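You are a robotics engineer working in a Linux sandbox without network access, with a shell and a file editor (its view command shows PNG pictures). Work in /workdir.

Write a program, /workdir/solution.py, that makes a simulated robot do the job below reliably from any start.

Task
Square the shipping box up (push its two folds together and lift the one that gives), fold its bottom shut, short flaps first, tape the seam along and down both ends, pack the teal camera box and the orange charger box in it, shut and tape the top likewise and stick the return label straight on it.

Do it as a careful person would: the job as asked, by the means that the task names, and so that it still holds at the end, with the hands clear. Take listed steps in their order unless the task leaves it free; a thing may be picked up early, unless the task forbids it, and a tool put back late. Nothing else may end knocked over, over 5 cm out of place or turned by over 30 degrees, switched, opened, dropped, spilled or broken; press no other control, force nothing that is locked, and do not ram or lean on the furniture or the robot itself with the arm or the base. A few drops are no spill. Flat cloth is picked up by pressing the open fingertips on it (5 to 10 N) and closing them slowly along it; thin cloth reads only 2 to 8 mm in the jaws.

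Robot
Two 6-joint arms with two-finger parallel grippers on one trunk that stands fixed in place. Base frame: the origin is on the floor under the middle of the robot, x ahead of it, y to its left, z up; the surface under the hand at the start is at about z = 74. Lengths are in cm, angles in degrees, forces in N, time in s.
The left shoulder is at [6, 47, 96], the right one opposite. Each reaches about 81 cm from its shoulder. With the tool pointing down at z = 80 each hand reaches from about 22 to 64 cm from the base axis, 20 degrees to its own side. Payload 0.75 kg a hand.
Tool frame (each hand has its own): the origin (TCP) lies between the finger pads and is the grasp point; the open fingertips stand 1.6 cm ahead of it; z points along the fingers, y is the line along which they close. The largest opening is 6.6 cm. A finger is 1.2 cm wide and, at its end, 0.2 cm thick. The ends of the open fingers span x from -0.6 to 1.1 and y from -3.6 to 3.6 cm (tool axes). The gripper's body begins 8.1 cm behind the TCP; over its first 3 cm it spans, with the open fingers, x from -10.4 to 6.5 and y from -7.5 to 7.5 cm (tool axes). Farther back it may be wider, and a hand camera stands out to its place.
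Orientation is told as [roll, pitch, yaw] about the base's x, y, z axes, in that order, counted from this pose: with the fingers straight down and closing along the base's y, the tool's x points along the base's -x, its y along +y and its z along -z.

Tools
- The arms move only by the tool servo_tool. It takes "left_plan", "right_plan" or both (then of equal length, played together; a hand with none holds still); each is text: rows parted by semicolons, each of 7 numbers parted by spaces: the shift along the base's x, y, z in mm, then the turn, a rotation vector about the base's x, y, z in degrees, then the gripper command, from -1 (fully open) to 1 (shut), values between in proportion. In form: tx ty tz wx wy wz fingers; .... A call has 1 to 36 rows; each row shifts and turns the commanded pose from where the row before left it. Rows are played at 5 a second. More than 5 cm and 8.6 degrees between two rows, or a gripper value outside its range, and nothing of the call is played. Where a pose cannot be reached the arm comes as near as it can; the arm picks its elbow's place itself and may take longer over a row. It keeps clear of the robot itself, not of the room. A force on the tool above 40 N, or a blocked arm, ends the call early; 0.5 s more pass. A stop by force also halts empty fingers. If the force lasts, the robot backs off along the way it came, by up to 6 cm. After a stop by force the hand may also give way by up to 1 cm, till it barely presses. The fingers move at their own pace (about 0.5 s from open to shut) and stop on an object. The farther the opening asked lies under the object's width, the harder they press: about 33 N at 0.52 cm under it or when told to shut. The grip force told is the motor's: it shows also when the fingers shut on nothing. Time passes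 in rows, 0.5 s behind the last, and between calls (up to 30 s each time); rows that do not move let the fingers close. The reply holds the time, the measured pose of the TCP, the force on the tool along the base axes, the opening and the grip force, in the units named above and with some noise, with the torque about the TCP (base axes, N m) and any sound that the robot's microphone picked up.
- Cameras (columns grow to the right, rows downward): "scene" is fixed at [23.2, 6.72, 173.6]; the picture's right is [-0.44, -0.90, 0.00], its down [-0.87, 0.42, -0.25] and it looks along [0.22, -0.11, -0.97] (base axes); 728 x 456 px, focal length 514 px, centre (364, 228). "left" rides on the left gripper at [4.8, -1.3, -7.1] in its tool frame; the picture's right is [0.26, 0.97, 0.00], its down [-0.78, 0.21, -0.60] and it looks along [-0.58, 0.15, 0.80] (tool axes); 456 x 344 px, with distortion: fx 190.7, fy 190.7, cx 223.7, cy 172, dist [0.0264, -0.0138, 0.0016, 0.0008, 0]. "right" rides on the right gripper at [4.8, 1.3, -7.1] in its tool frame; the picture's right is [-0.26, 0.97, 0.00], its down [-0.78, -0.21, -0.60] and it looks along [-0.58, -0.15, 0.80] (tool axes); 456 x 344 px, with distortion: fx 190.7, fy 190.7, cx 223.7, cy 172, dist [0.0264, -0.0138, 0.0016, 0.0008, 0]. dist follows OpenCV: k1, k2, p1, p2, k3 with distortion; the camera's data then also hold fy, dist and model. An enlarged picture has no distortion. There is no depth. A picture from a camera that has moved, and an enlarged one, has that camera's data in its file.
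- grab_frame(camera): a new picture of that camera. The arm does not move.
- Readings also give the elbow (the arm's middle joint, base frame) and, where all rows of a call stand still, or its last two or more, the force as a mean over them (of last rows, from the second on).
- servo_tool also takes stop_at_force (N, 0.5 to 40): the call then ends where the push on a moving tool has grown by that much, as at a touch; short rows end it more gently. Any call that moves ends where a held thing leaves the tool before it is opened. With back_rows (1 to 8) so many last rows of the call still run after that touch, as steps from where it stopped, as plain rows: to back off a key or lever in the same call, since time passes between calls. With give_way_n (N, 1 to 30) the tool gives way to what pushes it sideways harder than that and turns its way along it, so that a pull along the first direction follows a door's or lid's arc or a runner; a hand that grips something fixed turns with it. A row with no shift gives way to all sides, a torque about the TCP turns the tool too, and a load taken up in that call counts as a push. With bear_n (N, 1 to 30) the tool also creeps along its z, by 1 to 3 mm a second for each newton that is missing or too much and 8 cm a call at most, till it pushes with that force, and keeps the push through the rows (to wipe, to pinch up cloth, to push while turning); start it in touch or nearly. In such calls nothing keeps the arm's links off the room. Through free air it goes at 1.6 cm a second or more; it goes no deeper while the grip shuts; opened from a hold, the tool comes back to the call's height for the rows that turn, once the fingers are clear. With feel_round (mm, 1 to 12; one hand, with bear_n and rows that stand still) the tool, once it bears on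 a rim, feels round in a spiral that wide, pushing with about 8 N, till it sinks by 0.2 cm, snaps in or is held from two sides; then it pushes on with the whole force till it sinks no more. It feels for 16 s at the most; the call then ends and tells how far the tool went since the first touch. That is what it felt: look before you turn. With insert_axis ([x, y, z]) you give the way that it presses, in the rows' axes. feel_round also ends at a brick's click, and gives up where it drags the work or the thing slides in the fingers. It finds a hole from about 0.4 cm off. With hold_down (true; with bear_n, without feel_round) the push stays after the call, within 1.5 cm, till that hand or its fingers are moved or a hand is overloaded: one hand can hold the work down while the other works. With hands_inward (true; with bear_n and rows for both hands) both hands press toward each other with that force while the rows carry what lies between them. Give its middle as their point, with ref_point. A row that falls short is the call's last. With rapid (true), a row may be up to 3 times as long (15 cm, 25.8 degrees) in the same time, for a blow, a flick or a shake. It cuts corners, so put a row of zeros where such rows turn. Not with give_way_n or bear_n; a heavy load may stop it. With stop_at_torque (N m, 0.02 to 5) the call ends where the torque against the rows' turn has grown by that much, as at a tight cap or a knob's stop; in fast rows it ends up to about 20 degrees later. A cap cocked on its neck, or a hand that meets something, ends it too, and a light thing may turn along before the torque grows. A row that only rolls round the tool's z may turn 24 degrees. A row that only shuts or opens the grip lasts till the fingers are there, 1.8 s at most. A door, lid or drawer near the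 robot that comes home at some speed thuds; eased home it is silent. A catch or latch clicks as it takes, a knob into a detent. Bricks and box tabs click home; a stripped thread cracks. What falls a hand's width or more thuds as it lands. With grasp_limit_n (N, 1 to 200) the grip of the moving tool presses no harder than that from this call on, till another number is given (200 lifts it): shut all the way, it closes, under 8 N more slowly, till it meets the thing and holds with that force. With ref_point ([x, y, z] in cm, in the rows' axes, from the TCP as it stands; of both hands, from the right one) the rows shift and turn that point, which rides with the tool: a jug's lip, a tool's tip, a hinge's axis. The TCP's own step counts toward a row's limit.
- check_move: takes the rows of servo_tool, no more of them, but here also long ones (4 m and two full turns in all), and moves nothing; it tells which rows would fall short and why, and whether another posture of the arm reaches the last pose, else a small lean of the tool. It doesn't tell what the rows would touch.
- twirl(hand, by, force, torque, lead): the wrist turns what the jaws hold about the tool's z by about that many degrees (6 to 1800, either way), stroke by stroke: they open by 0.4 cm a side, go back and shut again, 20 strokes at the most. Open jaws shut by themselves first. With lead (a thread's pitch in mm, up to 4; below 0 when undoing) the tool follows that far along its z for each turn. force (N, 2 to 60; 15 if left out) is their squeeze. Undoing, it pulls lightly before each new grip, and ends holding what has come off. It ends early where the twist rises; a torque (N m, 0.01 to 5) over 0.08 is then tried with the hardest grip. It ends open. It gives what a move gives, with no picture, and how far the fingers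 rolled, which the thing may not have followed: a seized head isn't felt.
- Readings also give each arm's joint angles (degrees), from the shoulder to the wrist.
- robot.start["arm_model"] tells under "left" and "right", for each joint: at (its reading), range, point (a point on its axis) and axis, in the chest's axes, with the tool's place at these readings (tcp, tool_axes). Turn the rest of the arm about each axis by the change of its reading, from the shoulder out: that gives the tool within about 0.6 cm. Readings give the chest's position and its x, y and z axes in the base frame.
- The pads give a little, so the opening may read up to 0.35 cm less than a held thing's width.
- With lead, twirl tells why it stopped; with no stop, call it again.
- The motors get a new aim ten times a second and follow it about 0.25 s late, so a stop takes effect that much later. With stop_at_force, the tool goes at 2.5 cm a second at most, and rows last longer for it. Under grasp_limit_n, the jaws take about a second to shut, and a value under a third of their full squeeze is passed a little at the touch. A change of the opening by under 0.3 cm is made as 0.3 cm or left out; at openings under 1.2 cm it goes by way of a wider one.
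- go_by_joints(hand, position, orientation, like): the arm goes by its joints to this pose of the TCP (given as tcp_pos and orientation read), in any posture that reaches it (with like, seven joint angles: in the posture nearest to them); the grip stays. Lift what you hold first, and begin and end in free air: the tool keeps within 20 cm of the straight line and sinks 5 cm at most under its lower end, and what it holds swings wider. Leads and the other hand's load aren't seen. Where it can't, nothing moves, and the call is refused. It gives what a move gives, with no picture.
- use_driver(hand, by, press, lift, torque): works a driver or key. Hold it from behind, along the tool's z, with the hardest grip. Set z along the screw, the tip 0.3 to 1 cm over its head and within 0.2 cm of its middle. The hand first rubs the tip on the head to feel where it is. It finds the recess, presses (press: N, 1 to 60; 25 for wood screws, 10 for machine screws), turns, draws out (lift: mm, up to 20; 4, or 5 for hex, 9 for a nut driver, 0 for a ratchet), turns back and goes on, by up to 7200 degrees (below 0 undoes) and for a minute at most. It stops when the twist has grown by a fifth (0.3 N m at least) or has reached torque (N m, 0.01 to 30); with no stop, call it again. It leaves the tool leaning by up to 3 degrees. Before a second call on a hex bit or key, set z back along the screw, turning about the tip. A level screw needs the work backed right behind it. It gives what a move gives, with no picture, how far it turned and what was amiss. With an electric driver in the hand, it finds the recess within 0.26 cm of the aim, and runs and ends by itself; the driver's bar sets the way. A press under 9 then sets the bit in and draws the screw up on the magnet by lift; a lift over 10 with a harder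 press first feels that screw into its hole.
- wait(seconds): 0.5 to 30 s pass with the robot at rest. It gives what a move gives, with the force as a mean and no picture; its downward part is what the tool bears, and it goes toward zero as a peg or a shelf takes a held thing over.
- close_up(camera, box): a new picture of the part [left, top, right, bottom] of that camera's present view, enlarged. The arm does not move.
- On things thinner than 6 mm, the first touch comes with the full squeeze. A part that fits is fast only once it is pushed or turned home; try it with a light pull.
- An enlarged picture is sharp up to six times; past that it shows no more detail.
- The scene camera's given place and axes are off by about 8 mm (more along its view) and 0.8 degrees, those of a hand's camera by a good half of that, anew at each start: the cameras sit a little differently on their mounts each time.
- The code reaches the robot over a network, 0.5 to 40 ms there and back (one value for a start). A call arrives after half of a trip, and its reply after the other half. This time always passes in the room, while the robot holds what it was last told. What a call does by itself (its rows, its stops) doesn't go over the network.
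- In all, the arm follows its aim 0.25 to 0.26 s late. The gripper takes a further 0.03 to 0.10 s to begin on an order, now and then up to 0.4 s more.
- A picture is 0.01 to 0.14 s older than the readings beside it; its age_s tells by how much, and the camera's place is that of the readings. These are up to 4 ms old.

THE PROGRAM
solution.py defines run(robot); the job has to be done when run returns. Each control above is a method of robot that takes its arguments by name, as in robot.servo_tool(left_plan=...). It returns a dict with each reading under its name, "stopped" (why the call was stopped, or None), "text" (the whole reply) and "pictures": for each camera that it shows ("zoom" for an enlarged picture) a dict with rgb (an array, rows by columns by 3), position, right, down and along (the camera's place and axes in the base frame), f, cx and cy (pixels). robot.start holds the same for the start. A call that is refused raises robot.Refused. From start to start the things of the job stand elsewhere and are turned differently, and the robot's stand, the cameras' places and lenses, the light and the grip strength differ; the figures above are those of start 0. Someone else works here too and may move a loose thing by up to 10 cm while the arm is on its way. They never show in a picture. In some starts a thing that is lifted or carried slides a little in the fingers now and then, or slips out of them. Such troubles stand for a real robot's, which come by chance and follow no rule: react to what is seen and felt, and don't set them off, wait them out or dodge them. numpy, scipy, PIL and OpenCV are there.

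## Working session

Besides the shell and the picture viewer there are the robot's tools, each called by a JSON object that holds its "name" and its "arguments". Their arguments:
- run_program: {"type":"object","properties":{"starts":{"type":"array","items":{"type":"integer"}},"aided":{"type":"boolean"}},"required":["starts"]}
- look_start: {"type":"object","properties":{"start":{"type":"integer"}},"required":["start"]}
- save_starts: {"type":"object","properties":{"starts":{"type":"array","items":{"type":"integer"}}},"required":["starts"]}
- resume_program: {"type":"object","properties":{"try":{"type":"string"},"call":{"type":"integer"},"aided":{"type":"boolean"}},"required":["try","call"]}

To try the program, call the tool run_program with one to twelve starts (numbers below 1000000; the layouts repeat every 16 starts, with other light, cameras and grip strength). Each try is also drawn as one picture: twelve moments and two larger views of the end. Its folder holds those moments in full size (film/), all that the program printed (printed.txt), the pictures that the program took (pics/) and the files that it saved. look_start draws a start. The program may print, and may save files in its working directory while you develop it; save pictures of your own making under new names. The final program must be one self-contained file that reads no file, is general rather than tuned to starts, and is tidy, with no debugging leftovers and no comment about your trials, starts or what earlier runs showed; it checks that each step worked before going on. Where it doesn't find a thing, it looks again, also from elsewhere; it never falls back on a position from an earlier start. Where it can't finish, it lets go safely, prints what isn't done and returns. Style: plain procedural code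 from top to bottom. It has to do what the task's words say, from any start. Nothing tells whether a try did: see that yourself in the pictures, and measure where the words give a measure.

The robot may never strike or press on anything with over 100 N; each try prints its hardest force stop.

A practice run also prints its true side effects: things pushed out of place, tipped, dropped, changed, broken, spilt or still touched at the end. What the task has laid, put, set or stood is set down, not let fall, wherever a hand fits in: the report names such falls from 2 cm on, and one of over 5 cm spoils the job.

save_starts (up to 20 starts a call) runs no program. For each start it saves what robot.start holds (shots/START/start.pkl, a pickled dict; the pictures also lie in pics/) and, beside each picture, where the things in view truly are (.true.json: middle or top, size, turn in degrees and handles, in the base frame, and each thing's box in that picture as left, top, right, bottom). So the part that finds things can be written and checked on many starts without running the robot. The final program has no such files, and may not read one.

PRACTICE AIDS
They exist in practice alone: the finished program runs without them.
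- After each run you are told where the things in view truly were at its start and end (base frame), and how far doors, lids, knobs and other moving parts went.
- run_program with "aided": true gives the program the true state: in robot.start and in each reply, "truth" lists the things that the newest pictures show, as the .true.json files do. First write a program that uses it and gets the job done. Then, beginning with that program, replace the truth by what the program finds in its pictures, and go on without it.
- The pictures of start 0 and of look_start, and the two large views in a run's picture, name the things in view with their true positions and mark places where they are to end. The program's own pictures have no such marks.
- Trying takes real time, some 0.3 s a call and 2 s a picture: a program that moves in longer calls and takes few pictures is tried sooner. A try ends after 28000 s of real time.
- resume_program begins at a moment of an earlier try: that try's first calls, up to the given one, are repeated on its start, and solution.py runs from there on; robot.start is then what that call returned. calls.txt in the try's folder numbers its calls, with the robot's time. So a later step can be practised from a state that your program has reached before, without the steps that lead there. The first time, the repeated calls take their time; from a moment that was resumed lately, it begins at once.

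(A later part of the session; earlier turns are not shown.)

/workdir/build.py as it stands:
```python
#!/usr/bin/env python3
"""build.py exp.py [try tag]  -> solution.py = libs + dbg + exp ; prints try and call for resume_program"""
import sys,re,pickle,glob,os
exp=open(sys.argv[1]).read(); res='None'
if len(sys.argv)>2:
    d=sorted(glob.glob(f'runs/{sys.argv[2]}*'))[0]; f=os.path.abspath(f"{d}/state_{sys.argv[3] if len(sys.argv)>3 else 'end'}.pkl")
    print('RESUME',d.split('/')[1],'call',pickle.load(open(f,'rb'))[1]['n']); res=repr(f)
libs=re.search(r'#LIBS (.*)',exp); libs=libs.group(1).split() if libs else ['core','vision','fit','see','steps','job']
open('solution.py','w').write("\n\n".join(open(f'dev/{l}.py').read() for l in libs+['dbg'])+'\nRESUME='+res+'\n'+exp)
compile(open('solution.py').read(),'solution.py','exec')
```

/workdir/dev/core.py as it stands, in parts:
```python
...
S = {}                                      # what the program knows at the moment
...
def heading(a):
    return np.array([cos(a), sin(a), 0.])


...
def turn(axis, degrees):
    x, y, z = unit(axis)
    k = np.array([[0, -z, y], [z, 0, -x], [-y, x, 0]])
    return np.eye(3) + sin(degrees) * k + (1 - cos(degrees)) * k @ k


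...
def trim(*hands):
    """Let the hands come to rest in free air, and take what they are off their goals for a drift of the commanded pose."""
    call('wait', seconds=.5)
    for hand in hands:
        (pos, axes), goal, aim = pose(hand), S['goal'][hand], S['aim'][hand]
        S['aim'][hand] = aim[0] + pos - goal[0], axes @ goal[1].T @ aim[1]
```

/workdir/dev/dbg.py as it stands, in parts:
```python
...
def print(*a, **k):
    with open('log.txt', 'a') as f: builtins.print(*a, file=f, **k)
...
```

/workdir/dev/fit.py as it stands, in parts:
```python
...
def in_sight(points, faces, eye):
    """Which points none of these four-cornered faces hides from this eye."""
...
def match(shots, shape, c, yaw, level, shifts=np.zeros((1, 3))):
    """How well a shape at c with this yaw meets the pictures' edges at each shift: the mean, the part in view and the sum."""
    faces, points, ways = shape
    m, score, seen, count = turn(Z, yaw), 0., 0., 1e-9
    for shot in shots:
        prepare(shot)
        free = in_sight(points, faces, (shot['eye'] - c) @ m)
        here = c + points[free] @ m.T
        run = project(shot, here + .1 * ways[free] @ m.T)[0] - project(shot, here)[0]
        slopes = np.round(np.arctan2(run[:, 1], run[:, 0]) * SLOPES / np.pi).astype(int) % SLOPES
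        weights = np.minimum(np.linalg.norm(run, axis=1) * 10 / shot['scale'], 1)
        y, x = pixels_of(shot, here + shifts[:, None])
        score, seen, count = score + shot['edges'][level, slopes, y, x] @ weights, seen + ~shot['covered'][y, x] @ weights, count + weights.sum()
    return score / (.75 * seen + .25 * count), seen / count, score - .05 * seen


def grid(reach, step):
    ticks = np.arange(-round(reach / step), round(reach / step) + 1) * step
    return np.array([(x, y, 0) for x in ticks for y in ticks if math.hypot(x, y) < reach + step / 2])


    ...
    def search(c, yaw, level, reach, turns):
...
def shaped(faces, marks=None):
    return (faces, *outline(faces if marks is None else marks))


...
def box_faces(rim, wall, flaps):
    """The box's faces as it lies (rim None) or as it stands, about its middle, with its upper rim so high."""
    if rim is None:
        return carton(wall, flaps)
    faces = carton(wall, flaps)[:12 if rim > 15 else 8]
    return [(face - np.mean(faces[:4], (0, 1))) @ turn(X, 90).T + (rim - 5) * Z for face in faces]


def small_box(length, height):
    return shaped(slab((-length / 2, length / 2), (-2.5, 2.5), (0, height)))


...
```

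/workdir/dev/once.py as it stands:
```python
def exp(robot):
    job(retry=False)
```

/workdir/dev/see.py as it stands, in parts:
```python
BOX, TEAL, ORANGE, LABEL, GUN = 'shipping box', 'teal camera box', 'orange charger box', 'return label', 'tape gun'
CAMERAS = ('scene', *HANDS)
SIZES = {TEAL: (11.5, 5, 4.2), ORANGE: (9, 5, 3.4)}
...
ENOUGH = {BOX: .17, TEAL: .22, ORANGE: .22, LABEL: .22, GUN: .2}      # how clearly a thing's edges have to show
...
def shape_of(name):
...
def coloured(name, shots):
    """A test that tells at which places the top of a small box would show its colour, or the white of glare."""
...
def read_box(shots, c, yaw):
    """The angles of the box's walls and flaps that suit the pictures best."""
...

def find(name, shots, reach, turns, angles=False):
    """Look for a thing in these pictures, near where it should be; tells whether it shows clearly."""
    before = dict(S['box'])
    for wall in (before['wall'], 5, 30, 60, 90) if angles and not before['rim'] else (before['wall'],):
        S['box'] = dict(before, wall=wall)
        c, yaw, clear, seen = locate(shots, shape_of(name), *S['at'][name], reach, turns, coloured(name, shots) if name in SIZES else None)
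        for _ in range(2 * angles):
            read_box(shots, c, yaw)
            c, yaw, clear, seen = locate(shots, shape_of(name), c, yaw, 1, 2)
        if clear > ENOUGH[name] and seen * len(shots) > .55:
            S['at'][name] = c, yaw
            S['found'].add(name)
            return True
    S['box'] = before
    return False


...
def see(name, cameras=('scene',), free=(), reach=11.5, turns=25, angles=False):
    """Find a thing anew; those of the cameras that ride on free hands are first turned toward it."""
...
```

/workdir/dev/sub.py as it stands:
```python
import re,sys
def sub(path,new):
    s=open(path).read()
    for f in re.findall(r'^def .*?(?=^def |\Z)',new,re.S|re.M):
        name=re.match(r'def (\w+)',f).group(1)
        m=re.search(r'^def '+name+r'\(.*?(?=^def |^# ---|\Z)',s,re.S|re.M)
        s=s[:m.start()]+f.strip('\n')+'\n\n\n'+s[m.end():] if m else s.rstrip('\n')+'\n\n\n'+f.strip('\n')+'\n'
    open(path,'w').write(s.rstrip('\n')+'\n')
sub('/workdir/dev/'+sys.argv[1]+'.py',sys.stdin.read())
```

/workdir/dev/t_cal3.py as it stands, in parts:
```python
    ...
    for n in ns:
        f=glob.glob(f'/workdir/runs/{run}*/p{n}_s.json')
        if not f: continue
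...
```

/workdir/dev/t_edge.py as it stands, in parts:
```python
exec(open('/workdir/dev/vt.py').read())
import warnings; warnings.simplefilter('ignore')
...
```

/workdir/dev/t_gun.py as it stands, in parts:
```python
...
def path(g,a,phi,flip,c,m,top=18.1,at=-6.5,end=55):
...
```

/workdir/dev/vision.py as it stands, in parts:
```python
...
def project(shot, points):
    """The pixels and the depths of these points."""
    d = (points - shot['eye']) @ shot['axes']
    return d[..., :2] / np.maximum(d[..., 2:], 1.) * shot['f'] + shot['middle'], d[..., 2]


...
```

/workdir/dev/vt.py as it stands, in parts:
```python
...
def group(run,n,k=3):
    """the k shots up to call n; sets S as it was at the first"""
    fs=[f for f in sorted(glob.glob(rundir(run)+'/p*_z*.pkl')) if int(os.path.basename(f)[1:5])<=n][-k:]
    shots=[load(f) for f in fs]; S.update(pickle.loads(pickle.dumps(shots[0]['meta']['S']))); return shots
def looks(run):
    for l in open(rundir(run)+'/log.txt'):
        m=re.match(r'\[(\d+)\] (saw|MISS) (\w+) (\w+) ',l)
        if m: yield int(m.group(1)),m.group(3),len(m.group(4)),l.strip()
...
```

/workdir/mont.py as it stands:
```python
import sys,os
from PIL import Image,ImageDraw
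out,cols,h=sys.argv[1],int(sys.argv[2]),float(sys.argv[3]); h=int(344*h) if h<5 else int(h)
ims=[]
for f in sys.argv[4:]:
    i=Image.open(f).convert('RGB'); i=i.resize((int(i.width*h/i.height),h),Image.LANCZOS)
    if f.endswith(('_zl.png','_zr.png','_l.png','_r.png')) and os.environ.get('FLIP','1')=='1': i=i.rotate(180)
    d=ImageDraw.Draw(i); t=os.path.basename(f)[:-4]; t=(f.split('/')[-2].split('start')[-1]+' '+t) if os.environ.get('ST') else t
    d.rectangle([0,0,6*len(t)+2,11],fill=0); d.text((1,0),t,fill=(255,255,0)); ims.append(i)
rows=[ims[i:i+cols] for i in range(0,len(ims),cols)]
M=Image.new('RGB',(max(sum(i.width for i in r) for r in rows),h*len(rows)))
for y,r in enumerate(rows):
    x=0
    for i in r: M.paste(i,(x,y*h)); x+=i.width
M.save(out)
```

View /workdir/pics/m.png

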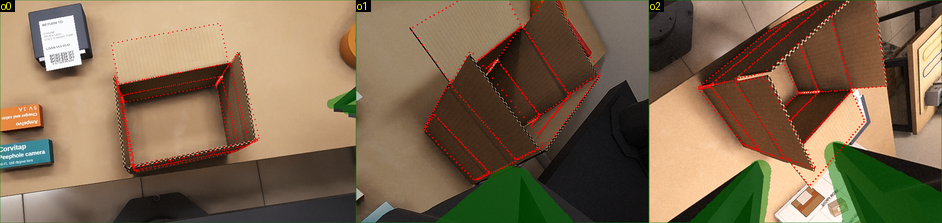

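```bash
cd /workdir; python3 - <<'E'
s=open('/workdir/dev/fit.py').read()
old="""        score, seen, count = score + shot['edges'][level, slopes, y, x] @ weights, seen + ~shot['covered'][y, x] @ weights, count + weights.sum()"""
new="""        usable = ~shot['covered'][y, x] * weights
        score, seen, count = score + (shot['edges'][level, slopes, y, x] * usable).sum(1), seen + usable.sum(1), count + weights.sum()"""
assert old in s; s=s.replace(old,new)
s=s.replace('''def grid(reach, step):''','''def without(shot, shape, c, yaw):
    """The picture with the edges of this shape covered up."""
    faces, points, _ = shape
    m, known = turn(Z, yaw), np.zeros(shot['covered'].shape, np.uint8)
    for pixel in project(shot, c + points[in_sight(points, faces, (shot['eye'] - c) @ m)] @ m.T)[0]:
        cv2.circle(known, tuple(map(int, np.clip(pixel, -99, 9999))), round(.55 * shot['scale']), 1, -1)
    return dict(shot, covered=shot['covered'] | (known > 0))


def grid(reach, step):''')
open('/workdir/dev/fit.py','w').write(s)
E
python3 dev/sub.py see <<'E'
def read_walls(shots, c, yaw):
    """Set the walls' angle that suits the pictures best; gives the box's place with it."""
    slides = np.arange(-5, 5.1, .25)[:, None] * heading(yaw)
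    angles = [a for a in S['box']['wall'] + np.arange(-20, 20.1, 2) if a > 2]
    fits = np.array([sum(match(shots, shape, c, yaw, level, slides)[0] for level in (1, 2))
                     for a in angles for shape in [shaped(box_faces(**dict(S['box'], wall=a)))]])
    i, j = np.unravel_index(fits.argmax(), fits.shape)
    S['box']['wall'] = angles[i]
    return c + slides[j]


def read_flap(shots, c, yaw, k):
    """Set the angle of a flap that suits best what the box's other edges leave unexplained."""
    box = S['box']
    faces = box_faces(**box)
    others = faces[:4 + k] + faces[5 + k:]
    shots = [without(shot, shaped(faces, others), c, yaw) for shot in shots]

    def fit(flaps):
        faces = box_faces(**dict(box, flaps=flaps))
        shape = shaped(faces, faces[4 + k:5 + k])
        likely = 3 * np.exp(-((flaps[k] - box['flaps'][k]) / 20) ** 2)
        return likely + sum(match(shots, shape, c, yaw, level)[2][0] for level in (1, 2))
    box['flaps'] = max(((*box['flaps'][:k], a, *box['flaps'][k + 1:]) for a in range(-111, 150 if k % 2 else 105, 3)), key=fit)


def find(name, shots, reach, turns, angles=False):
    """Look for a thing in these pictures, near where it should be; tells whether it shows clearly."""
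    before = dict(S['box'])
    for wall in (before['wall'], *((65, 115) if before['rim'] else (5, 40, 80)))[:9 if angles else 1]:
        S['box'] = dict(before, wall=wall)
        c, yaw, clear, seen = locate(shots, shape_of(name), *S['at'][name], reach, turns, coloured(name, shots) if name in SIZES else None)
        if angles:
            for _ in range(2):
                c, yaw, *_ = locate(shots, shape_of(name), read_walls(shots, c, yaw), yaw, 1, 4)
            for k in (0, 2, 1, 3) if before['rim'] else (2,):
                if k % 2 == 0 or min(S['box']['flaps'][::2]) < 70:
                    read_flap(shots, c, yaw, k)
            c, yaw, clear, seen = locate(shots, shape_of(name), c, yaw, 1, 2)
        if clear > ENOUGH[name] and seen * len(shots) > .55:
            S['at'][name] = c, yaw
            S['found'].add(name)
            return True
    S['box'] = before
    return False
E
python3 - <<'E'
import re
s=open('/workdir/dev/see.py').read()
s=re.sub(r'def read_box.*?\n\n\n','',s,flags=re.S)
for n in ('read_walls','read_flap'):
    m=re.search(r'\n\ndef %s.*?(?=\n\n\ndef |\Z)'%n,s,re.S); t=m.group(0); s=s.replace(t,'').rstrip('\n')+'\n'
    s=s.replace('\n\n\ndef find','\n'+t.rstrip('\n')+'\n\n\ndef find')
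s=re.sub(r'\n{4,}','\n\n\n',s)
open('/workdir/dev/see.py','w').write(s)
E
cat > dev/t_v2.py <<'E'
exec(open('/workdir/dev/vt.py').read())
_l=locate
def locate(*a,**k):
    r=S['loc']=_l(*a,**k); return r
for run in sys.argv[1:]:
  run,*rng=run.split(':'); lo,hi=(list(map(int,rng))+[0,9999][len(rng):])
  for d in sorted(glob.glob(f'/workdir/runs/{run}*')):
    r=os.path.basename(d); print('==',r)
    for n,what,k,l in looks(r):
        if what=='shipping' and k<=3 and lo<=n<=hi:
            shots=group(r,n,k); t=time.process_time(); ok=find(BOX,shots,11.5,25,True); c,yaw,q,seen=S['loc']
            print(n,ok,c[:2].round(1),round(yaw),'q=%.2f'%q,'w%.0f'%S['box']['wall'],[int(a) for a in S['box']['flaps']],'%.1fs'%(time.process_time()-t),'| was',l.split(' ',4)[4].replace('tilt=','t'))
E
python3 dev/t_v2.py 109
```

```text
== 109_start0
88 True [ 42.2 -11.1] 90 q=0.31 w3 [0, 0, 0, 0] 6.8s | was 42.2 -10.9 90 q=0.30/0.93 w5 f0 0 0 0 | T c=41.5 -11.5 74.2 yaw=-90 t0 wK=178 wR=2
129 True [42.3 -3.8] 99 q=0.31 w5 [0, 0, -3, 0] 6.8s | was 42.3 -3.9 99 q=0.31/0.92 w5 f0 0 0 0 | T c=41.7 -4.4 74.2 yaw=-81 t0 wK=178
163 True [42.3 -4. ] 99 q=0.21 w5 [0, 0, 0, 0] 6.7s | was 42.3 -4.0 99 q=0.21/0.58 w5 f0 0 0 0 | T c=41.9 -4.4 74.2 yaw=-81 t0 wK=178 wL=2
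== 109_start3
71 True [41.6 -0.4] 109 q=0.32 w3 [0, 0, 0, 0] 6.3s | was 41.6 -0.4 109 q=0.32/0.94 w3 f0 0 0 0 | T c=41.5 0.0 74.2 yaw=-70 t0 wK=178 wR=2
101 True [44.6 -2.2] 93 q=0.24 w3 [0, 0, 0, 0] 5.7s | was 44.6 -2.2 93 q=0.24/0.61 w3 f0 0 0 0 | T c=44.6 -1.9 74.2 yaw=-86 t0 wK=178 wL=2
147 True [44.4 -2.2] 93 q=0.28 w12 [0, 0, -87, 0] 6.3s | was 44.4 -2.1 93 q=0.28/0.92 w13 f0 0 -87 0 | T c=44.3 -1.8 74.2 yaw=-86 t0 bK=-86 wK=168 wR=12
176 True [44.2  3.8] 93 q=0.33 w5 [0, 0, -69, 0] 11.4s | was 44.2 3.8 93 q=0.33/0.95 w5 f0 0 -69 0 | T c=43.9 4.1 74.2 yaw=-86 t0 bK=-71 wK=176 wR=4
== 109_start4
88 True [44.5 -8.8] 104 q=0.32 w3 [0, 0, 0, 0] 6.2s | was 44.5 -8.8 104 q=0.32/0.97 w3 f0 0 0 0 | T c=43.7 -8.9 74.2 yaw=-76 t0 wK=178
121 True [43.4 -4.1] 98 q=0.22 w3 [0, 0, 0, 0] 6.1s | was 43.4 -4.1 98 q=0.21/0.60 w5 f0 0 0 0 | T c=42.7 -4.2 74.2 yaw=-82 t0 wK=178 wL=2
171 True [42.9 -4.2] 98 q=0.28 w14 [0, 0, -84, 0] 7.0s | was 43.1 -4.2 98 q=0.30/0.96 w13 f0 0 -81 0 | T c=42.3 -4.3 74.2 yaw=-82 t0 bK=-81 wK=168 wR=12
202 True [43.4 -9.8] 98 q=0.25 w78 [0, 0, -81, 0] 6.6s | was 43.8 -13.1 98 q=0.20/0.97 w90 f0 0 -81 0 | T c=42.7 -9.6 74.2 yaw=-82 t0 bK=-79 wK=103 wL=77 wR=77
220 True [37.8 -6.1] 94 q=0.22 w86 [0, -3, -75, 0] 9.3s | was 37.9 -6.2 94 q=0.22/0.98 w86 f0 -6 12 0 | T c=28.9 -6.0 87.1 yaw=-86 t90 bF=1 bK=-79 tF=2 wK=94 wL=86 wR=86
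236 True [ 41.9 -11.3] 167 q=0.24 w84 [-3, -3, -84, 3] 9.0s | was 41.9 -11.2 167 q=0.24/0.94 w86 f0 -6 -81 3 | T c=38.1 -19.1 87.1 yaw=-14 t90 bF=1 bK=-79 tF=1 wK=96 wL=84 wR=84
256 True [36.8 -8.9] 199 q=0.24 w61 [0, -3, -81, 3] 15.3s | was 40.5 -8.7 199 q=0.14/0.93 w86 f0 96 -81 96 | T c=34.3 -17.0 87.1 yaw=20 t90 bF=1 bK=-79 bL=1 bR=1 wK=122 wL=58 wR=58
== 109_start7
87 True [ 51.7 -14.1] 94 q=0.30 w3 [0, 0, -3, 0] 6.5s | was 51.8 -14.2 94 q=0.31/0.95 w3 f0 0 0 0 | T  wK=178
129 True [43.7 -4.9] 96 q=0.32 w3 [0, 0, -3, 0] 6.4s | was 43.4 -4.9 96 q=0.31/0.92 w5 f0 0 0 0 | T  wK=178
160 True [43.1 -4.6] 97 q=0.23 w5 [0, 0, 0, 0] 6.4s | was 43.1 -4.7 97 q=0.23/0.55 w5 f0 0 0 0 | T  wK=178 wL=2
210 True [42.2 -4.6] 98 q=0.28 w12 [0, 0, -87, 0] 7.0s | was 42.5 -4.7 98 q=0.28/0.96 w12 f0 0 -84 0 | T c=42.2 -5.1 74.2 yaw=-83 t0 bK=-85 wK=169 wR=11
```

```bash
cd /workdir; cat > dev/t_v3.py <<'E'
exec(open('/workdir/dev/vt.py').read())
import cProfile,pstats
cv2.setNumThreads(1)
shots=group('109_start4',236)
print([s['rgb'].shape for s in shots],[round(s['scale'],1) for s in shots])
cProfile.run('find(BOX,shots,11.5,25,True)','/tmp/prof'); pstats.Stats('/tmp/prof').sort_stats('tottime').print_stats(12)
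E
python3 dev/t_v3.py | cut -c1-140 | grep -v '^$'
```

```text
[(456, 728, 3), (347, 456, 3), (347, 456, 3)] [np.float64(10.4), np.float64(7.9), np.float64(7.9)]
Sat Dec 26 11:46:22 2026    /tmp/prof
         5704051 function calls (5678348 primitive calls) in 11.237 seconds
   Ordered by: internal time
   List reduced from 182 to 12 due to restriction <12>
   ncalls  tottime  percall  cumtime  percall filename:lineno(function)
     1028    1.717    0.002   10.307    0.010 <string>:86(match)
     3096    1.392    0.000    4.376    0.001 <string>:72(in_sight)
     9306    1.346    0.000    1.346    0.000 <string>:27(project)
       48    1.323    0.028    1.323    0.028 {filter2D}
    54471    0.495    0.000    0.495    0.000 {method 'reduce' of 'numpy.ufunc' objects}
     3084    0.231    0.000    2.056    0.001 <string>:24(prepare)
```

```bash
cd /workdir; python3 dev/sub.py fit <<'E'
def outline(faces):
    """Points along the rims of these flat faces, each with the way that its rim runs."""
    starts = np.concatenate(faces)
    runs = np.concatenate([np.roll(face, -1, 0) for face in faces]) - starts
    lengths = np.linalg.norm(runs, axis=1)
    counts = np.maximum(np.round(lengths / .9), 1).astype(int)
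    rim = np.repeat(np.arange(len(runs)), counts)
    points = starts[rim] + runs[rim] * np.concatenate([(np.arange(count) + .5) / count for count in counts])[:, None]
    once = np.unique(np.round(points, 1), axis=0, return_index=True)[1]
    return points[once], (runs / lengths[:, None])[rim[once]]


def in_sight(points, screens, eye):
    """Which points none of the screens hides from this eye."""
    corners, into = screens
    here, there = (points - corners) @ into, (eye - corners) @ into
    behind = here[..., 2] * np.sign(there[..., 2]) < -.1
    crossing = here + (there - here) * (here[..., 2:] / (here[..., 2:] - there[..., 2:] + 1e-9))
    return ~(behind & (np.abs(crossing[..., 0] - .5) < .505) & (np.abs(crossing[..., 1] - .5) < .505)).any(0)


def shaped(faces, marks=None):
    """A shape: its four-cornered faces as screens, each a corner and the mapping into its axes, and the outline of its marks."""
    quads = np.reshape(faces, (-1, 4, 3))
    a, b = quads[:, 1] - quads[:, 0], quads[:, 3] - quads[:, 0]
    normals = np.cross(a, b)
    screens = quads[:, :1], np.linalg.inv(np.stack([a, b, normals / np.linalg.norm(normals, axis=1, keepdims=True)], axis=1))
    return (screens, *outline(faces if marks is None else marks))
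E
sed -i 's/    faces, points, ways = shape/    screens, points, ways = shape/; s/free = in_sight(points, faces, (shot/free = in_sight(points, screens, (shot/; s/    faces, points, _ = shape/    screens, points, _ = shape/; s/points\[in_sight(points, faces, /points[in_sight(points, screens, /' dev/fit.py
python3 - <<'E'
import re
s=open('/workdir/dev/fit.py').read()
s=re.sub(r'def small_box.*?\n\n\n','',s,flags=re.S); open('/workdir/dev/fit.py','w').write(s)
E
python3 dev/t_v3.py | cut -c1-140 | grep -v '^$' | head -12; python3 dev/t_v2.py 109_start4:200
```

```text
[(456, 728, 3), (347, 456, 3), (347, 456, 3)] [np.float64(10.4), np.float64(7.9), np.float64(7.9)]
Sat Dec 26 11:46:41 2026    /tmp/prof
         813539 function calls (812868 primitive calls) in 6.864 seconds
   Ordered by: internal time
   List reduced from 187 to 12 due to restriction <12>
   ncalls  tottime  percall  cumtime  percall filename:lineno(function)
     1028    1.580    0.002    6.085    0.006 <string>:81(match)
       48    1.320    0.028    1.320    0.028 {filter2D}
     9306    1.234    0.000    1.234    0.000 <string>:27(project)
     3096    0.481    0.000    0.501    0.000 <string>:72(in_sight)
    21167    0.278    0.000    0.278    0.000 {method 'reduce' of 'numpy.ufunc' objects}
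== 109_start4
202 True [43.4 -9.8] 98 q=0.25 w78 [0, 0, -81, 0] 5.5s | was 43.8 -13.1 98 q=0.20/0.97 w90 f0 0 -81 0 | T c=42.7 -9.6 74.2 yaw=-82 t0 bK=-79 wK=103 wL=77 wR=77
220 True [37.8 -6.1] 94 q=0.22 w86 [0, -3, -75, 0] 6.5s | was 37.9 -6.2 94 q=0.22/0.98 w86 f0 -6 12 0 | T c=28.9 -6.0 87.1 yaw=-86 t90 bF=1 bK=-79 tF=2 wK=94 wL=86 wR=86
236 True [ 41.9 -11.3] 167 q=0.24 w84 [-3, -3, -84, 3] 5.9s | was 41.9 -11.2 167 q=0.24/0.94 w86 f0 -6 -81 3 | T c=38.1 -19.1 87.1 yaw=-14 t90 bF=1 bK=-79 tF=1 wK=96 wL=84 wR=84
256 True [36.8 -8.9] 199 q=0.24 w61 [0, -3, -81, 3] 9.6s | was 40.5 -8.7 199 q=0.14/0.93 w86 f0 96 -81 96 | T c=34.3 -17.0 87.1 yaw=20 t90 bF=1 bK=-79 bL=1 bR=1 wK=122 wL=58 wR=58
```

```bash
cd /workdir
python3 build.py dev/once.py
```

```text
(no output)
```

{"name": "run_program", "arguments": {"starts": [0,3,4,7,11,14], "aided": true}}

```text
start 0: the program ran to its end; ended at 421 s after 234 calls; force stops 0; side effects: none; picture: runs/110_start0/film.png
truly, at the start (base frame, cm): shipping box middle [41.5, -11.5, 74.2], turned -90.0 degrees; teal camera box middle [43.1, 11.0, 76.1], turned -116.0 degrees; shipping box inside top [37.0, -11.5, 82.3], turned -90.0 degrees; orange charger box middle [31.7, 22.7, 75.7], turned 161.0 degrees; return label middle [53.9, 17.5, 81.5], turned -90.0 degrees; shipping box left bottom flap middle [32.8, -8.5, 74.8], turned to 0.0 degrees (shut 90.0, open 0.0); shipping box front bottom flap middle [32.4, -11.5, 74.2], turned to 0.0 degrees (shut 90.0, open 0.0); shipping box left wall middle [41.5, -8.5, 74.8], turned to 2.0 degrees (shut 90.0, open 0.0); shipping box back bottom flap middle [32.4, -27.5, 75.1], turned to 0.0 degrees (shut 90.0, open 0.0); label feeder middle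 [56.5, 17.5, 77.7], turned -90.0 degrees; shipping box back wall middle [41.5, -27.5, 75.1], turned to 178.0 degrees (shut 90.0, open 0.0); shipping box left top flap middle [50.2, -8.5, 74.8], turned to 0.0 degrees (shut 90.0, open 0.0); shipping box front top flap middle [50.6, -11.5, 74.2], turned to 0.0 degrees (shut 90.0, open 0.0); shipping box back top flap middle [50.6, -27.5, 75.1], turned to 0.0 degrees (shut 90.0, open 0.0)
truly, at the end (base frame, cm): shipping box middle [39.1, -4.9, 74.2], turned -81.0 degrees; teal camera box middle [43.8, 35.1, 76.1], turned -90.0 degrees; shipping box inside top [34.7, -5.6, 82.3], turned -81.0 degrees; orange charger box middle [35.6, 27.8, 75.7], turned 91.0 degrees; return label middle [53.9, 17.5, 81.5], turned -90.0 degrees; shipping box back bottom flap middle [34.2, -13.2, 92.6], turned to -74.9 degrees (shut 90.0, open 0.0); shipping box back wall middle [40.2, -12.3, 88.7], turned to 117.8 degrees (shut 90.0, open 0.0); shipping box right bottom flap middle [32.7, -21.0, 81.3], turned to -0.3 degrees (shut 90.0, open 0.0); shipping box right wall middle [41.4, -19.6, 81.4], turned to 62.2 degrees (shut 90.0, open 0.0); shipping box back top flap middle [49.2, -10.9, 88.7], turned to 0.0 degrees (shut 90.0, open 0.0); shipping box right top flap middle [50.0, -18.2, 81.4], turned to 1.4 degrees (shut 90.0, open 0.0); red tape gun middle [44.5, -50.5, 76.9], turned 10.0 degrees; shipping box left wall middle [38.0, 2.4, 81.5], turned to 62.2 degrees (shut 90.0, open 0.0); shipping box left bottom flap middle [29.3, 1.1, 81.5], turned to 0.0 degrees (shut 90.0, open 0.0); shipping box left top flap middle [46.6, 3.8, 81.5], turned to -0.4 degrees (shut 90.0, open 0.0)
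truly, parts that move: shipping box left bottom flap turns from 90 (shut) to 0 (open) degrees: 0 at the start, 0 to 0 on the way, 0 at the end; shipping box front bottom flap turns from 90 (shut) to 0 (open) degrees: 0 at the start, -0.1 to 2.2 on the way, 0.2 at the end; shipping box left wall turns from 90 (shut) to 0 (open) degrees: 2 at the start, 2 to 123.4 on the way, 62.2 at the end; shipping box back bottom flap turns from 90 (shut) to 0 (open) degrees: 0 at the start, -145.6 to 0 on the way, -74.9 at the end; shipping box back wall turns from 90 (shut) to 0 (open) degrees: 178 at the start, 56.6 to 178 on the way, 117.8 at the end; shipping box left top flap turns from 90 (shut) to 0 (open) degrees: 0 at the start, -0.4 to 0 on the way, -0.4 at the end; shipping box front top flap turns from 90 (shut) to 0 (open) degrees: 0 at the start, 0 to 2.1 on the way, 1.1 at the end; shipping box back top flap turns from 90 (shut) to 0 (open) degrees: 0 at the start, 0 to 0 on the way, 0 at the end

start 3: the program ran to its end; ended at 345 s after 178 calls; force stops 0; side effects: none; picture: runs/110_start3/film.png
truly, at the start (base frame, cm): shipping box middle [41.5, 0.0, 74.2], turned -70.0 degrees; teal camera box middle [47.2, 26.9, 76.1], turned -158.0 degrees; shipping box inside top [37.3, -1.5, 82.3], turned -70.0 degrees; orange charger box middle [33.0, 24.6, 75.7], turned 14.0 degrees; return label middle [61.4, 30.5, 81.5], turned -112.0 degrees; shipping box left bottom flap middle [32.3, -0.1, 74.8], turned to 0.0 degrees (shut 90.0, open 0.0); shipping box front bottom flap middle [32.9, -3.1, 74.2], turned to 0.0 degrees (shut 90.0, open 0.0); shipping box left wall middle [40.5, 2.8, 74.8], turned to 2.0 degrees (shut 90.0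, open 0.0); shipping box back bottom flap middle [38.3, -18.2, 75.1], turned to 0.0 degrees (shut 90.0, open 0.0); shipping box back wall middle [46.9, -15.1, 75.1], turned to 178.0 degrees (shut 90.0, open 0.0); shipping box left top flap middle [48.7, 5.8, 74.8], turned to 0.0 degrees (shut 90.0, open 0.0); shipping box front top flap middle [50.1, 3.0, 74.2], turned to 0.0 degrees (shut 90.0, open 0.0); shipping box back top flap middle [55.5, -12.0, 75.1], turned to 0.0 degrees (shut 90.0, open 0.0); label feeder middle [63.8, 29.5, 77.7], turned -112.0 degrees
truly, at the end (base frame, cm): shipping box middle [42.7, -3.4, 74.2], turned -90.0 degrees; teal camera box middle [47.2, 26.9, 76.1], turned -158.0 degrees; shipping box inside top [38.2, -3.5, 82.3], turned -90.0 degrees; orange charger box middle [35.6, 28.3, 75.7], turned 89.0 degrees; return label middle [61.4, 30.5, 81.5], turned -112.0 degrees; shipping box back bottom flap middle [37.6, -8.5, 93.8], turned to -88.5 degrees (shut 90.0, open 0.0); shipping box back wall middle [42.7, -8.5, 89.7], turned to 108.4 degrees (shut 90.0, open 0.0); shipping box right bottom flap middle [34.1, -17.2, 81.9], turned to -0.4 degrees (shut 90.0, open 0.0); shipping box right wall middle [42.8, -17.1, 81.9], turned to 71.6 degrees (shut 90.0, open 0.0); shipping box back top flap middle [51.9, -8.4, 89.7], turned to 0.0 degrees (shut 90.0, open 0.0); shipping box right top flap middle [51.6, -17.0, 81.9], turned to 1.4 degrees (shut 90.0, open 0.0); shipping box left bottom flap middle [33.9, 5.1, 82.0], turned to 0.0 degrees (shut 90.0, open 0.0); shipping box left wall middle [42.6, 5.2, 82.0], turned to 71.6 degrees (shut 90.0, open 0.0); red tape gun middle [49.7, -45.2, 76.9], turned 17.0 degrees; shipping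 box left top flap middle [51.4, 5.3, 82.0], turned to -0.2 degrees (shut 90.0, open 0.0)
truly, parts that move: shipping box left bottom flap turns from 90 (shut) to 0 (open) degrees: 0 at the start, 0 to 0 on the way, 0 at the end; shipping box front bottom flap turns from 90 (shut) to 0 (open) degrees: 0 at the start, 0 to 0.4 on the way, 0.4 at the end; shipping box left wall turns from 90 (shut) to 0 (open) degrees: 2 at the start, 2 to 130.5 on the way, 71.6 at the end; shipping box back bottom flap turns from 90 (shut) to 0 (open) degrees: 0 at the start, -157.1 to 0 on the way, -88.5 at the end; shipping box back wall turns from 90 (shut) to 0 (open) degrees: 178 at the start, 49.5 to 178 on the way, 108.4 at the end; shipping box left top flap turns from 90 (shut) to 0 (open) degrees: 0 at the start, -0.2 to 0 on the way, -0.2 at the end; shipping box front top flap turns from 90 (shut) to 0 (open) degrees: 0 at the start, -0.2 to 1.5 on the way, 0.2 at the end; shipping box back top flap turns from 90 (shut) to 0 (open) degrees: 0 at the start, 0 to 0 on the way, 0 at the end

start 4: the program ran to its end; ended at 372 s after 194 calls; force stops 0; side effects: none; picture: runs/110_start4/film.png
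truly, at the start (base frame, cm): shipping box middle [43.7, -8.9, 74.2], turned -76.0 degrees; teal camera box middle [43.5, 23.1, 76.1], turned -25.0 degrees; shipping box inside top [39.4, -10.0, 82.3], turned -76.0 degrees; orange charger box middle [36.5, 12.0, 75.7], turned 94.0 degrees; return label middle [58.2, 16.6, 81.5], turned -87.0 degrees; shipping box left bottom flap middle [34.5, -8.1, 74.8], turned to 0.0 degrees (shut 90.0, open 0.0); label feeder middle [60.8, 16.7, 77.7], turned -87.0 degrees; shipping box front bottom flap middle [34.8, -11.1, 74.2], turned to 0.0 degrees (shut 90.0, open 0.0); shipping box left wall middle [43.0, -6.0, 74.8], turned to 2.0 degrees (shut 90.0, open 0.0); shipping box left top flap middle [51.5, -3.9, 74.8], turned to 0.0 degrees (shut 90.0, open 0.0); shipping box back bottom flap middle [38.7, -26.7, 75.1], turned to 0.0 degrees (shut 90.0, open 0.0); shipping box front top flap middle [52.6, -6.8, 74.2], turned to 0.0 degrees (shut 90.0, open 0.0); shipping box back wall middle [47.5, -24.5, 75.1], turned to 178.0 degrees (shut 90.0, open 0.0); shipping box back top flap middle [56.4, -22.3, 75.1], turned to 0.0 degrees (shut 90.0, open 0.0)
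truly, at the end (base frame, cm): shipping box middle [38.7, -6.8, 74.2], turned -81.0 degrees; teal camera box middle [35.9, 27.7, 76.1], turned -91.0 degrees; shipping box inside top [34.3, -7.5, 82.3], turned -81.0 degrees; orange charger box middle [44.1, 27.9, 75.7], turned 91.0 degrees; return label middle [58.2, 16.6, 81.5], turned -87.0 degrees; shipping box back bottom flap middle [33.6, -13.6, 93.4], turned to -76.4 degrees (shut 90.0, open 0.0); shipping box back wall middle [39.6, -12.7, 89.4], turned to 111.7 degrees (shut 90.0, open 0.0); shipping box right bottom flap middle [32.2, -22.1, 81.7], turned to 0.7 degrees (shut 90.0, open 0.0); shipping box right wall middle [40.8, -20.8, 81.7], turned to 68.3 degrees (shut 90.0, open 0.0); shipping box back top flap middle [48.6, -11.3, 89.4], turned to 0.0 degrees (shut 90.0, open 0.0); shipping box right top flap middle [49.4, -19.4, 81.7], turned to 1.3 degrees (shut 90.0, open 0.0); shipping box left wall middle [37.4, 1.3, 81.9], turned to 68.3 degrees (shut 90.0, open 0.0); shipping box left bottom flap middle [28.8, 0.0, 81.9], turned to -0.0 degrees (shut 90.0, open 0.0); shipping box left top flap middle [46.1, 2.6, 81.9], turned to 0.1 degrees (shut 90.0, open 0.0); red tape gun middle [46.2, -54.1, 76.9], turned 12.0 degrees
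truly, parts that move: shipping box left bottom flap turns from 90 (shut) to 0 (open) degrees: 0 at the start, 0 to 0 on the way, -0 at the end; shipping box front bottom flap turns from 90 (shut) to 0 (open) degrees: 0 at the start, -0.1 to 1.5 on the way, 1.2 at the end; shipping box left wall turns from 90 (shut) to 0 (open) degrees: 2 at the start, 2 to 128.9 on the way, 68.3 at the end; shipping box left top flap turns from 90 (shut) to 0 (open) degrees: 0 at the start, 0 to 0.1 on the way, 0.1 at the end; shipping box back bottom flap turns from 90 (shut) to 0 (open) degrees: 0 at the start, -150.2 to 0 on the way, -76.4 at the end; shipping box front top flap turns from 90 (shut) to 0 (open) degrees: 0 at the start, 0 to 1.9 on the way, 1 at the end; shipping box back wall turns from 90 (shut) to 0 (open) degrees: 178 at the start, 51.1 to 178 on the way, 111.7 at the end; shipping box back top flap turns from 90 (shut) to 0 (open) degrees: 0 at the start, 0 to 0 on the way, 0 at the end

start 7: the program ran to its end; ended at 426 s after 230 calls; force stops 0; side effects: none; picture: runs/110_start7/film.png
truly, at the start (base frame, cm): teal camera box middle [46.8, 18.8, 76.1], turned -142.0 degrees; shipping box inside top [47.1, -15.0, 82.3], turned -86.0 degrees; orange charger box middle [34.4, 9.1, 75.7], turned -115.0 degrees; return label middle [61.4, 13.7, 81.5], turned -108.0 degrees; shipping box front bottom flap middle [42.4, -15.3, 74.2], turned to 0.0 degrees (shut 90.0, open 0.0); shipping box left bottom flap middle [42.6, -12.3, 74.8], turned to 0.0 degrees (shut 90.0, open 0.0); shipping box back bottom flap middle [43.7, -31.3, 75.1], turned to 0.0 degrees (shut 90.0, open 0.0); shipping box left wall middle [51.3, -11.6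, 74.8], turned to 2.0 degrees (shut 90.0, open 0.0); shipping box back wall middle [52.8, -30.6, 75.1], turned to 178.0 degrees (shut 90.0, open 0.0); shipping box left top flap middle [60.0, -10.9, 74.8], turned to 0.0 degrees (shut 90.0, open 0.0); shipping box front top flap middle [60.6, -13.9, 74.2], turned to 0.0 degrees (shut 90.0, open 0.0); shipping box back top flap middle [61.9, -29.9, 75.1], turned to 0.0 degrees (shut 90.0, open 0.0); red tape gun middle [49.4, -52.8, 76.9], turned 5.0 degrees
truly, at the end (base frame, cm): shipping box middle [37.4, -7.7, 74.2], turned -82.0 degrees; teal camera box middle [35.6, 27.5, 76.1], turned 90.0 degrees; shipping box inside top [33.0, -8.3, 82.3], turned -82.0 degrees; orange charger box middle [44.0, 28.0, 75.7], turned -89.0 degrees; return label middle [61.4, 13.7, 81.5], turned -108.0 degrees; shipping box back bottom flap middle [32.2, -14.8, 93.2], turned to -74.9 degrees (shut 90.0, open 0.0); shipping box back wall middle [38.3, -13.9, 89.3], turned to 113.3 degrees (shut 90.0, open 0.0); shipping box right bottom flap middle [30.7, -23.1, 81.6], turned to 0.1 degrees (shut 90.0, open 0.0); shipping box back top flap middle [47.3, -12.7, 89.3], turned to 0.0 degrees (shut 90.0, open 0.0); shipping box right wall middle [39.4, -21.9, 81.7], turned to 66.7 degrees (shut 90.0, open 0.0); shipping box right top flap middle [48.1, -20.6, 81.7], turned to 1.2 degrees (shut 90.0, open 0.0); shipping box left wall middle [36.3, 0.3, 81.8], turned to 66.7 degrees (shut 90.0, open 0.0); shipping box left top flap middle [45.0, 1.5, 81.8], turned to -0.0 degrees (shut 90.0, open 0.0); shipping box left bottom flap middle [27.7, -0.9, 81.8], turned to -0.0 degrees (shut 90.0, open 0.0); red tape gun middle [49.4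, -52.8, 76.9], turned 5.0 degrees
truly, parts that move: shipping box front bottom flap turns from 90 (shut) to 0 (open) degrees: 0 at the start, -0.1 to 2.4 on the way, 0.5 at the end; shipping box left bottom flap turns from 90 (shut) to 0 (open) degrees: 0 at the start, 0 to 0.3 on the way, -0 at the end; shipping box back bottom flap turns from 90 (shut) to 0 (open) degrees: 0 at the start, -151.1 to 0 on the way, -74.9 at the end; shipping box left wall turns from 90 (shut) to 0 (open) degrees: 2 at the start, 2 to 128 on the way, 66.7 at the end; shipping box back wall turns from 90 (shut) to 0 (open) degrees: 178 at the start, 52 to 178 on the way, 113.3 at the end; shipping box left top flap turns from 90 (shut) to 0 (open) degrees: 0 at the start, -0.1 to 0 on the way, -0 at the end; shipping box front top flap turns from 90 (shut) to 0 (open) degrees: 0 at the start, 0 to 2.1 on the way, 0.9 at the end; shipping box back top flap turns from 90 (shut) to 0 (open) degrees: 0 at the start, 0 to 0 on the way, 0 at the end

start 11: the program ran to its end; ended at 107 s after 50 calls; force stops 0; side effects: none; picture: runs/110_start11/film.png
truly, at the start (base frame, cm): teal camera box middle [47.7, 18.7, 76.1], turned -63.0 degrees; shipping box inside top [41.9, -8.3, 82.3], turned -97.0 degrees; orange charger box middle [32.6, 12.3, 75.7], turned 81.0 degrees; return label middle [58.9, 12.5, 81.5], turned -90.0 degrees; shipping box left bottom flap middle [38.1, -4.8, 74.8], turned to 0.0 degrees (shut 90.0, open 0.0); shipping box front bottom flap middle [37.3, -7.7, 74.2], turned to 0.0 degrees (shut 90.0, open 0.0); shipping box back bottom flap middle [35.3, -23.6, 75.1], turned to 0.0 degrees (shut 90.0, open 0.0); shipping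 box left wall middle [46.8, -5.9, 74.8], turned to 2.0 degrees (shut 90.0, open 0.0); shipping box back wall middle [44.3, -24.7, 75.1], turned to 178.0 degrees (shut 90.0, open 0.0); shipping box left top flap middle [55.4, -7.0, 74.8], turned to 0.0 degrees (shut 90.0, open 0.0); shipping box front top flap middle [55.4, -10.0, 74.2], turned to 0.0 degrees (shut 90.0, open 0.0); shipping box back top flap middle [53.4, -25.9, 75.1], turned to 0.0 degrees (shut 90.0, open 0.0); label feeder middle [61.5, 12.5, 77.7], turned -90.0 degrees
truly, at the end (base frame, cm): teal camera box middle [44.0, 12.0, 76.1], turned -67.0 degrees; shipping box inside top [41.9, -8.3, 82.3], turned -97.0 degrees; orange charger box middle [32.6, 12.3, 75.7], turned 81.0 degrees; return label middle [58.9, 12.5, 81.5], turned -90.0 degrees; label feeder middle [61.5, 12.5, 77.7], turned -90.0 degrees; shipping box left wall middle [46.8, -5.9, 74.8], turned to 2.0 degrees (shut 90.0, open 0.0); shipping box left bottom flap middle [38.1, -4.8, 74.8], turned to 0.0 degrees (shut 90.0, open 0.0); shipping box left top flap middle [55.4, -7.0, 74.8], turned to 0.0 degrees (shut 90.0, open 0.0); shipping box front bottom flap middle [37.3, -7.7, 74.2], turned to 0.0 degrees (shut 90.0, open 0.0); shipping box front top flap middle [55.4, -10.0, 74.2], turned to 0.0 degrees (shut 90.0, open 0.0); shipping box back bottom flap middle [35.3, -23.6, 75.1], turned to 0.0 degrees (shut 90.0, open 0.0); shipping box back wall middle [44.3, -24.7, 75.1], turned to 178.0 degrees (shut 90.0, open 0.0); shipping box back top flap middle [53.4, -25.9, 75.1], turned to 0.0 degrees (shut 90.0, open 0.0)
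truly, parts that move: shipping box left bottom flap turns from 90 (shut) to 0 (open) degrees: 0 at the start, 0 to 0 on the way, 0 at the end; shipping box front bottom flap turns from 90 (shut) to 0 (open) degrees: 0 at the start, 0 to 0 on the way, 0 at the end; shipping box back bottom flap turns from 90 (shut) to 0 (open) degrees: 0 at the start, 0 to 0 on the way, 0 at the end; shipping box left wall turns from 90 (shut) to 0 (open) degrees: 2 at the start, 2 to 2 on the way, 2 at the end; shipping box back wall turns from 90 (shut) to 0 (open) degrees: 178 at the start, 178 to 178 on the way, 178 at the end; shipping box left top flap turns from 90 (shut) to 0 (open) degrees: 0 at the start, 0 to 0 on the way, 0 at the end; shipping box front top flap turns from 90 (shut) to 0 (open) degrees: 0 at the start, 0 to 0 on the way, 0 at the end; shipping box back top flap turns from 90 (shut) to 0 (open) degrees: 0 at the start, 0 to 0 on the way, 0 at the end

start 14: the program ran to its end; ended at 234 s after 106 calls; force stops 0; side effects: parcel left is still touched; picture: runs/110_start14/film.png
truly, at the start (base frame, cm): shipping box middle [45.1, -8.2, 74.2], turned -76.0 degrees; teal camera box middle [46.0, 23.5, 76.1], turned -75.0 degrees; shipping box inside top [40.8, -9.3, 82.3], turned -76.0 degrees; orange charger box middle [35.9, 27.1, 75.7], turned 3.0 degrees; return label middle [56.8, 24.5, 81.5], turned -89.0 degrees; shipping box left bottom flap middle [35.9, -7.5, 74.8], turned to 0.0 degrees (shut 90.0, open 0.0); shipping box front bottom flap middle [36.3, -10.5, 74.2], turned to 0.0 degrees (shut 90.0, open 0.0); shipping box left wall middle [44.4, -5.3, 74.8], turned to 2.0 degrees (shut 90.0, open 0.0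); shipping box back bottom flap middle [40.3, -26.0, 75.1], turned to 0.0 degrees (shut 90.0, open 0.0); shipping box left top flap middle [52.8, -3.1, 74.8], turned to 0.0 degrees (shut 90.0, open 0.0); shipping box front top flap middle [53.9, -5.9, 74.2], turned to 0.0 degrees (shut 90.0, open 0.0); shipping box back wall middle [49.1, -23.7, 75.1], turned to 178.0 degrees (shut 90.0, open 0.0); shipping box right bottom flap middle [41.4, -28.8, 74.5], turned to -0.0 degrees (shut 90.0, open 0.0); shipping box right wall middle [49.9, -26.6, 74.5], turned to 2.0 degrees (shut 90.0, open 0.0); shipping box back top flap middle [57.9, -21.4, 75.1], turned to 0.0 degrees (shut 90.0, open 0.0); label feeder middle [59.4, 24.5, 77.7], turned -89.0 degrees
truly, at the end (base frame, cm): shipping box middle [44.1, -3.3, 74.2], turned -82.0 degrees; teal camera box middle [37.7, 39.5, 76.1], turned -90.0 degrees; shipping box inside top [39.7, -3.9, 82.3], turned -82.0 degrees; orange charger box middle [35.9, 27.1, 75.7], turned 3.0 degrees; return label middle [56.8, 24.5, 81.5], turned -89.0 degrees; shipping box left wall middle [43.6, -0.3, 74.8], turned to 2.0 degrees (shut 90.0, open 0.0); shipping box left bottom flap middle [35.0, -1.5, 74.8], turned to 0.0 degrees (shut 90.0, open 0.0); shipping box front bottom flap middle [35.0, -4.6, 74.2], turned to 0.1 degrees (shut 90.0, open 0.0); shipping box left top flap middle [52.3, 1.0, 74.8], turned to 0.0 degrees (shut 90.0, open 0.0); shipping box front top flap middle [53.1, -2.0, 74.2], turned to 0.1 degrees (shut 90.0, open 0.0); shipping box back wall middle [46.4, -19.1, 75.1], turned to 178.0 degrees (shut 90.0, open 0.0); shipping box right wall middle [46.8, -22.1, 74.4], turned to 2.0 degrees (shut 90.0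, open 0.0); shipping box right bottom flap middle [38.2, -23.3, 74.5], turned to 0.1 degrees (shut 90.0, open 0.0); shipping box back bottom flap middle [37.3, -20.4, 75.1], turned to 0.0 degrees (shut 90.0, open 0.0); shipping box right top flap middle [55.5, -20.8, 74.4], turned to 0.0 degrees (shut 90.0, open 0.0); shipping box back top flap middle [55.4, -17.8, 75.1], turned to 0.0 degrees (shut 90.0, open 0.0)
truly, parts that move: shipping box left bottom flap turns from 90 (shut) to 0 (open) degrees: 0 at the start, 0 to 0 on the way, 0 at the end; shipping box front bottom flap turns from 90 (shut) to 0 (open) degrees: 0 at the start, 0 to 0.1 on the way, 0.1 at the end; shipping box left wall turns from 90 (shut) to 0 (open) degrees: 2 at the start, 2 to 2 on the way, 2 at the end; shipping box back bottom flap turns from 90 (shut) to 0 (open) degrees: 0 at the start, 0 to 0 on the way, 0 at the end; shipping box left top flap turns from 90 (shut) to 0 (open) degrees: 0 at the start, 0 to 0 on the way, 0 at the end; shipping box front top flap turns from 90 (shut) to 0 (open) degrees: 0 at the start, 0 to 0.1 on the way, 0.1 at the end; shipping box back wall turns from 90 (shut) to 0 (open) degrees: 178 at the start, 178 to 178 on the way, 178 at the end; shipping box right bottom flap turns from 90 (shut) to 0 (open) degrees: -0 at the start, -0 to 0.1 on the way, 0.1 at the end
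```

```bash
cd /workdir; for s in 0 3 4 7; do ./l 110_start$s 150 | grep -E "saw ship|MISS|>>|still|Amiss|real" | tail -4; done; ./l 110_start11 150 | tail -8;  ./l 110_start14 150 | tail -9
```

```text
[233] saw shipping slr 39.8 -4.5 100 q=0.27/0.94 w62 f0 0 -72 0 | T c=39.1 -4.9 74.2 yaw=-81 tilt=0 bK=-75 tR=1 wK=118 wL=62 wR=62
raise Amiss(trouble)
<run_path>.Amiss: the box is not square
real 636
[177] saw shipping slr 42.8 -4.0 90 q=0.26/0.94 w72 f0 0 -87 0 | T c=42.7 -3.4 74.2 yaw=-90 tilt=0 bK=-88 tR=1 wK=108 wL=72 wR=72
raise Amiss(trouble)
<run_path>.Amiss: the box is not square
real 534
[193] saw shipping slr 39.6 -7.2 99 q=0.29/0.95 w70 f0 0 -75 0 | T c=38.7 -6.8 74.2 yaw=-81 tilt=0 bK=-76 bR=1 tR=1 wK=112 wL=68 wR=68
raise Amiss(trouble)
<run_path>.Amiss: the box is not square
real 581
[229] saw shipping slr 37.7 -7.0 99 q=0.28/0.93 w66 f0 0 -75 0 | T c=37.4 -7.7 74.2 yaw=-82 tilt=0 bK=-75 tR=1 wK=113 wL=67 wR=67
raise Amiss(trouble)
<run_path>.Amiss: the box is not square
real 671
still_there(name, 'scene', 'left')
File "solution.py", line 1778, in still_there
try: _still(name, *cameras)
File "solution.py", line 898, in still_there
raise Amiss('the %s has been moved' % name)
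<run_path>.Amiss: the teal camera box has been moved
MARK crash 49 t=106
real 175
File "solution.py", line 1577, in loosen_creases
see_box(free=())
File "solution.py", line 886, in see_box
return see(BOX, cameras, free, angles=True)
File "solution.py", line 879, in see
raise Amiss('the %s is not to be seen' % name)
<run_path>.Amiss: the shipping box is not to be seen
MARK crash 105 t=176
real 392
```

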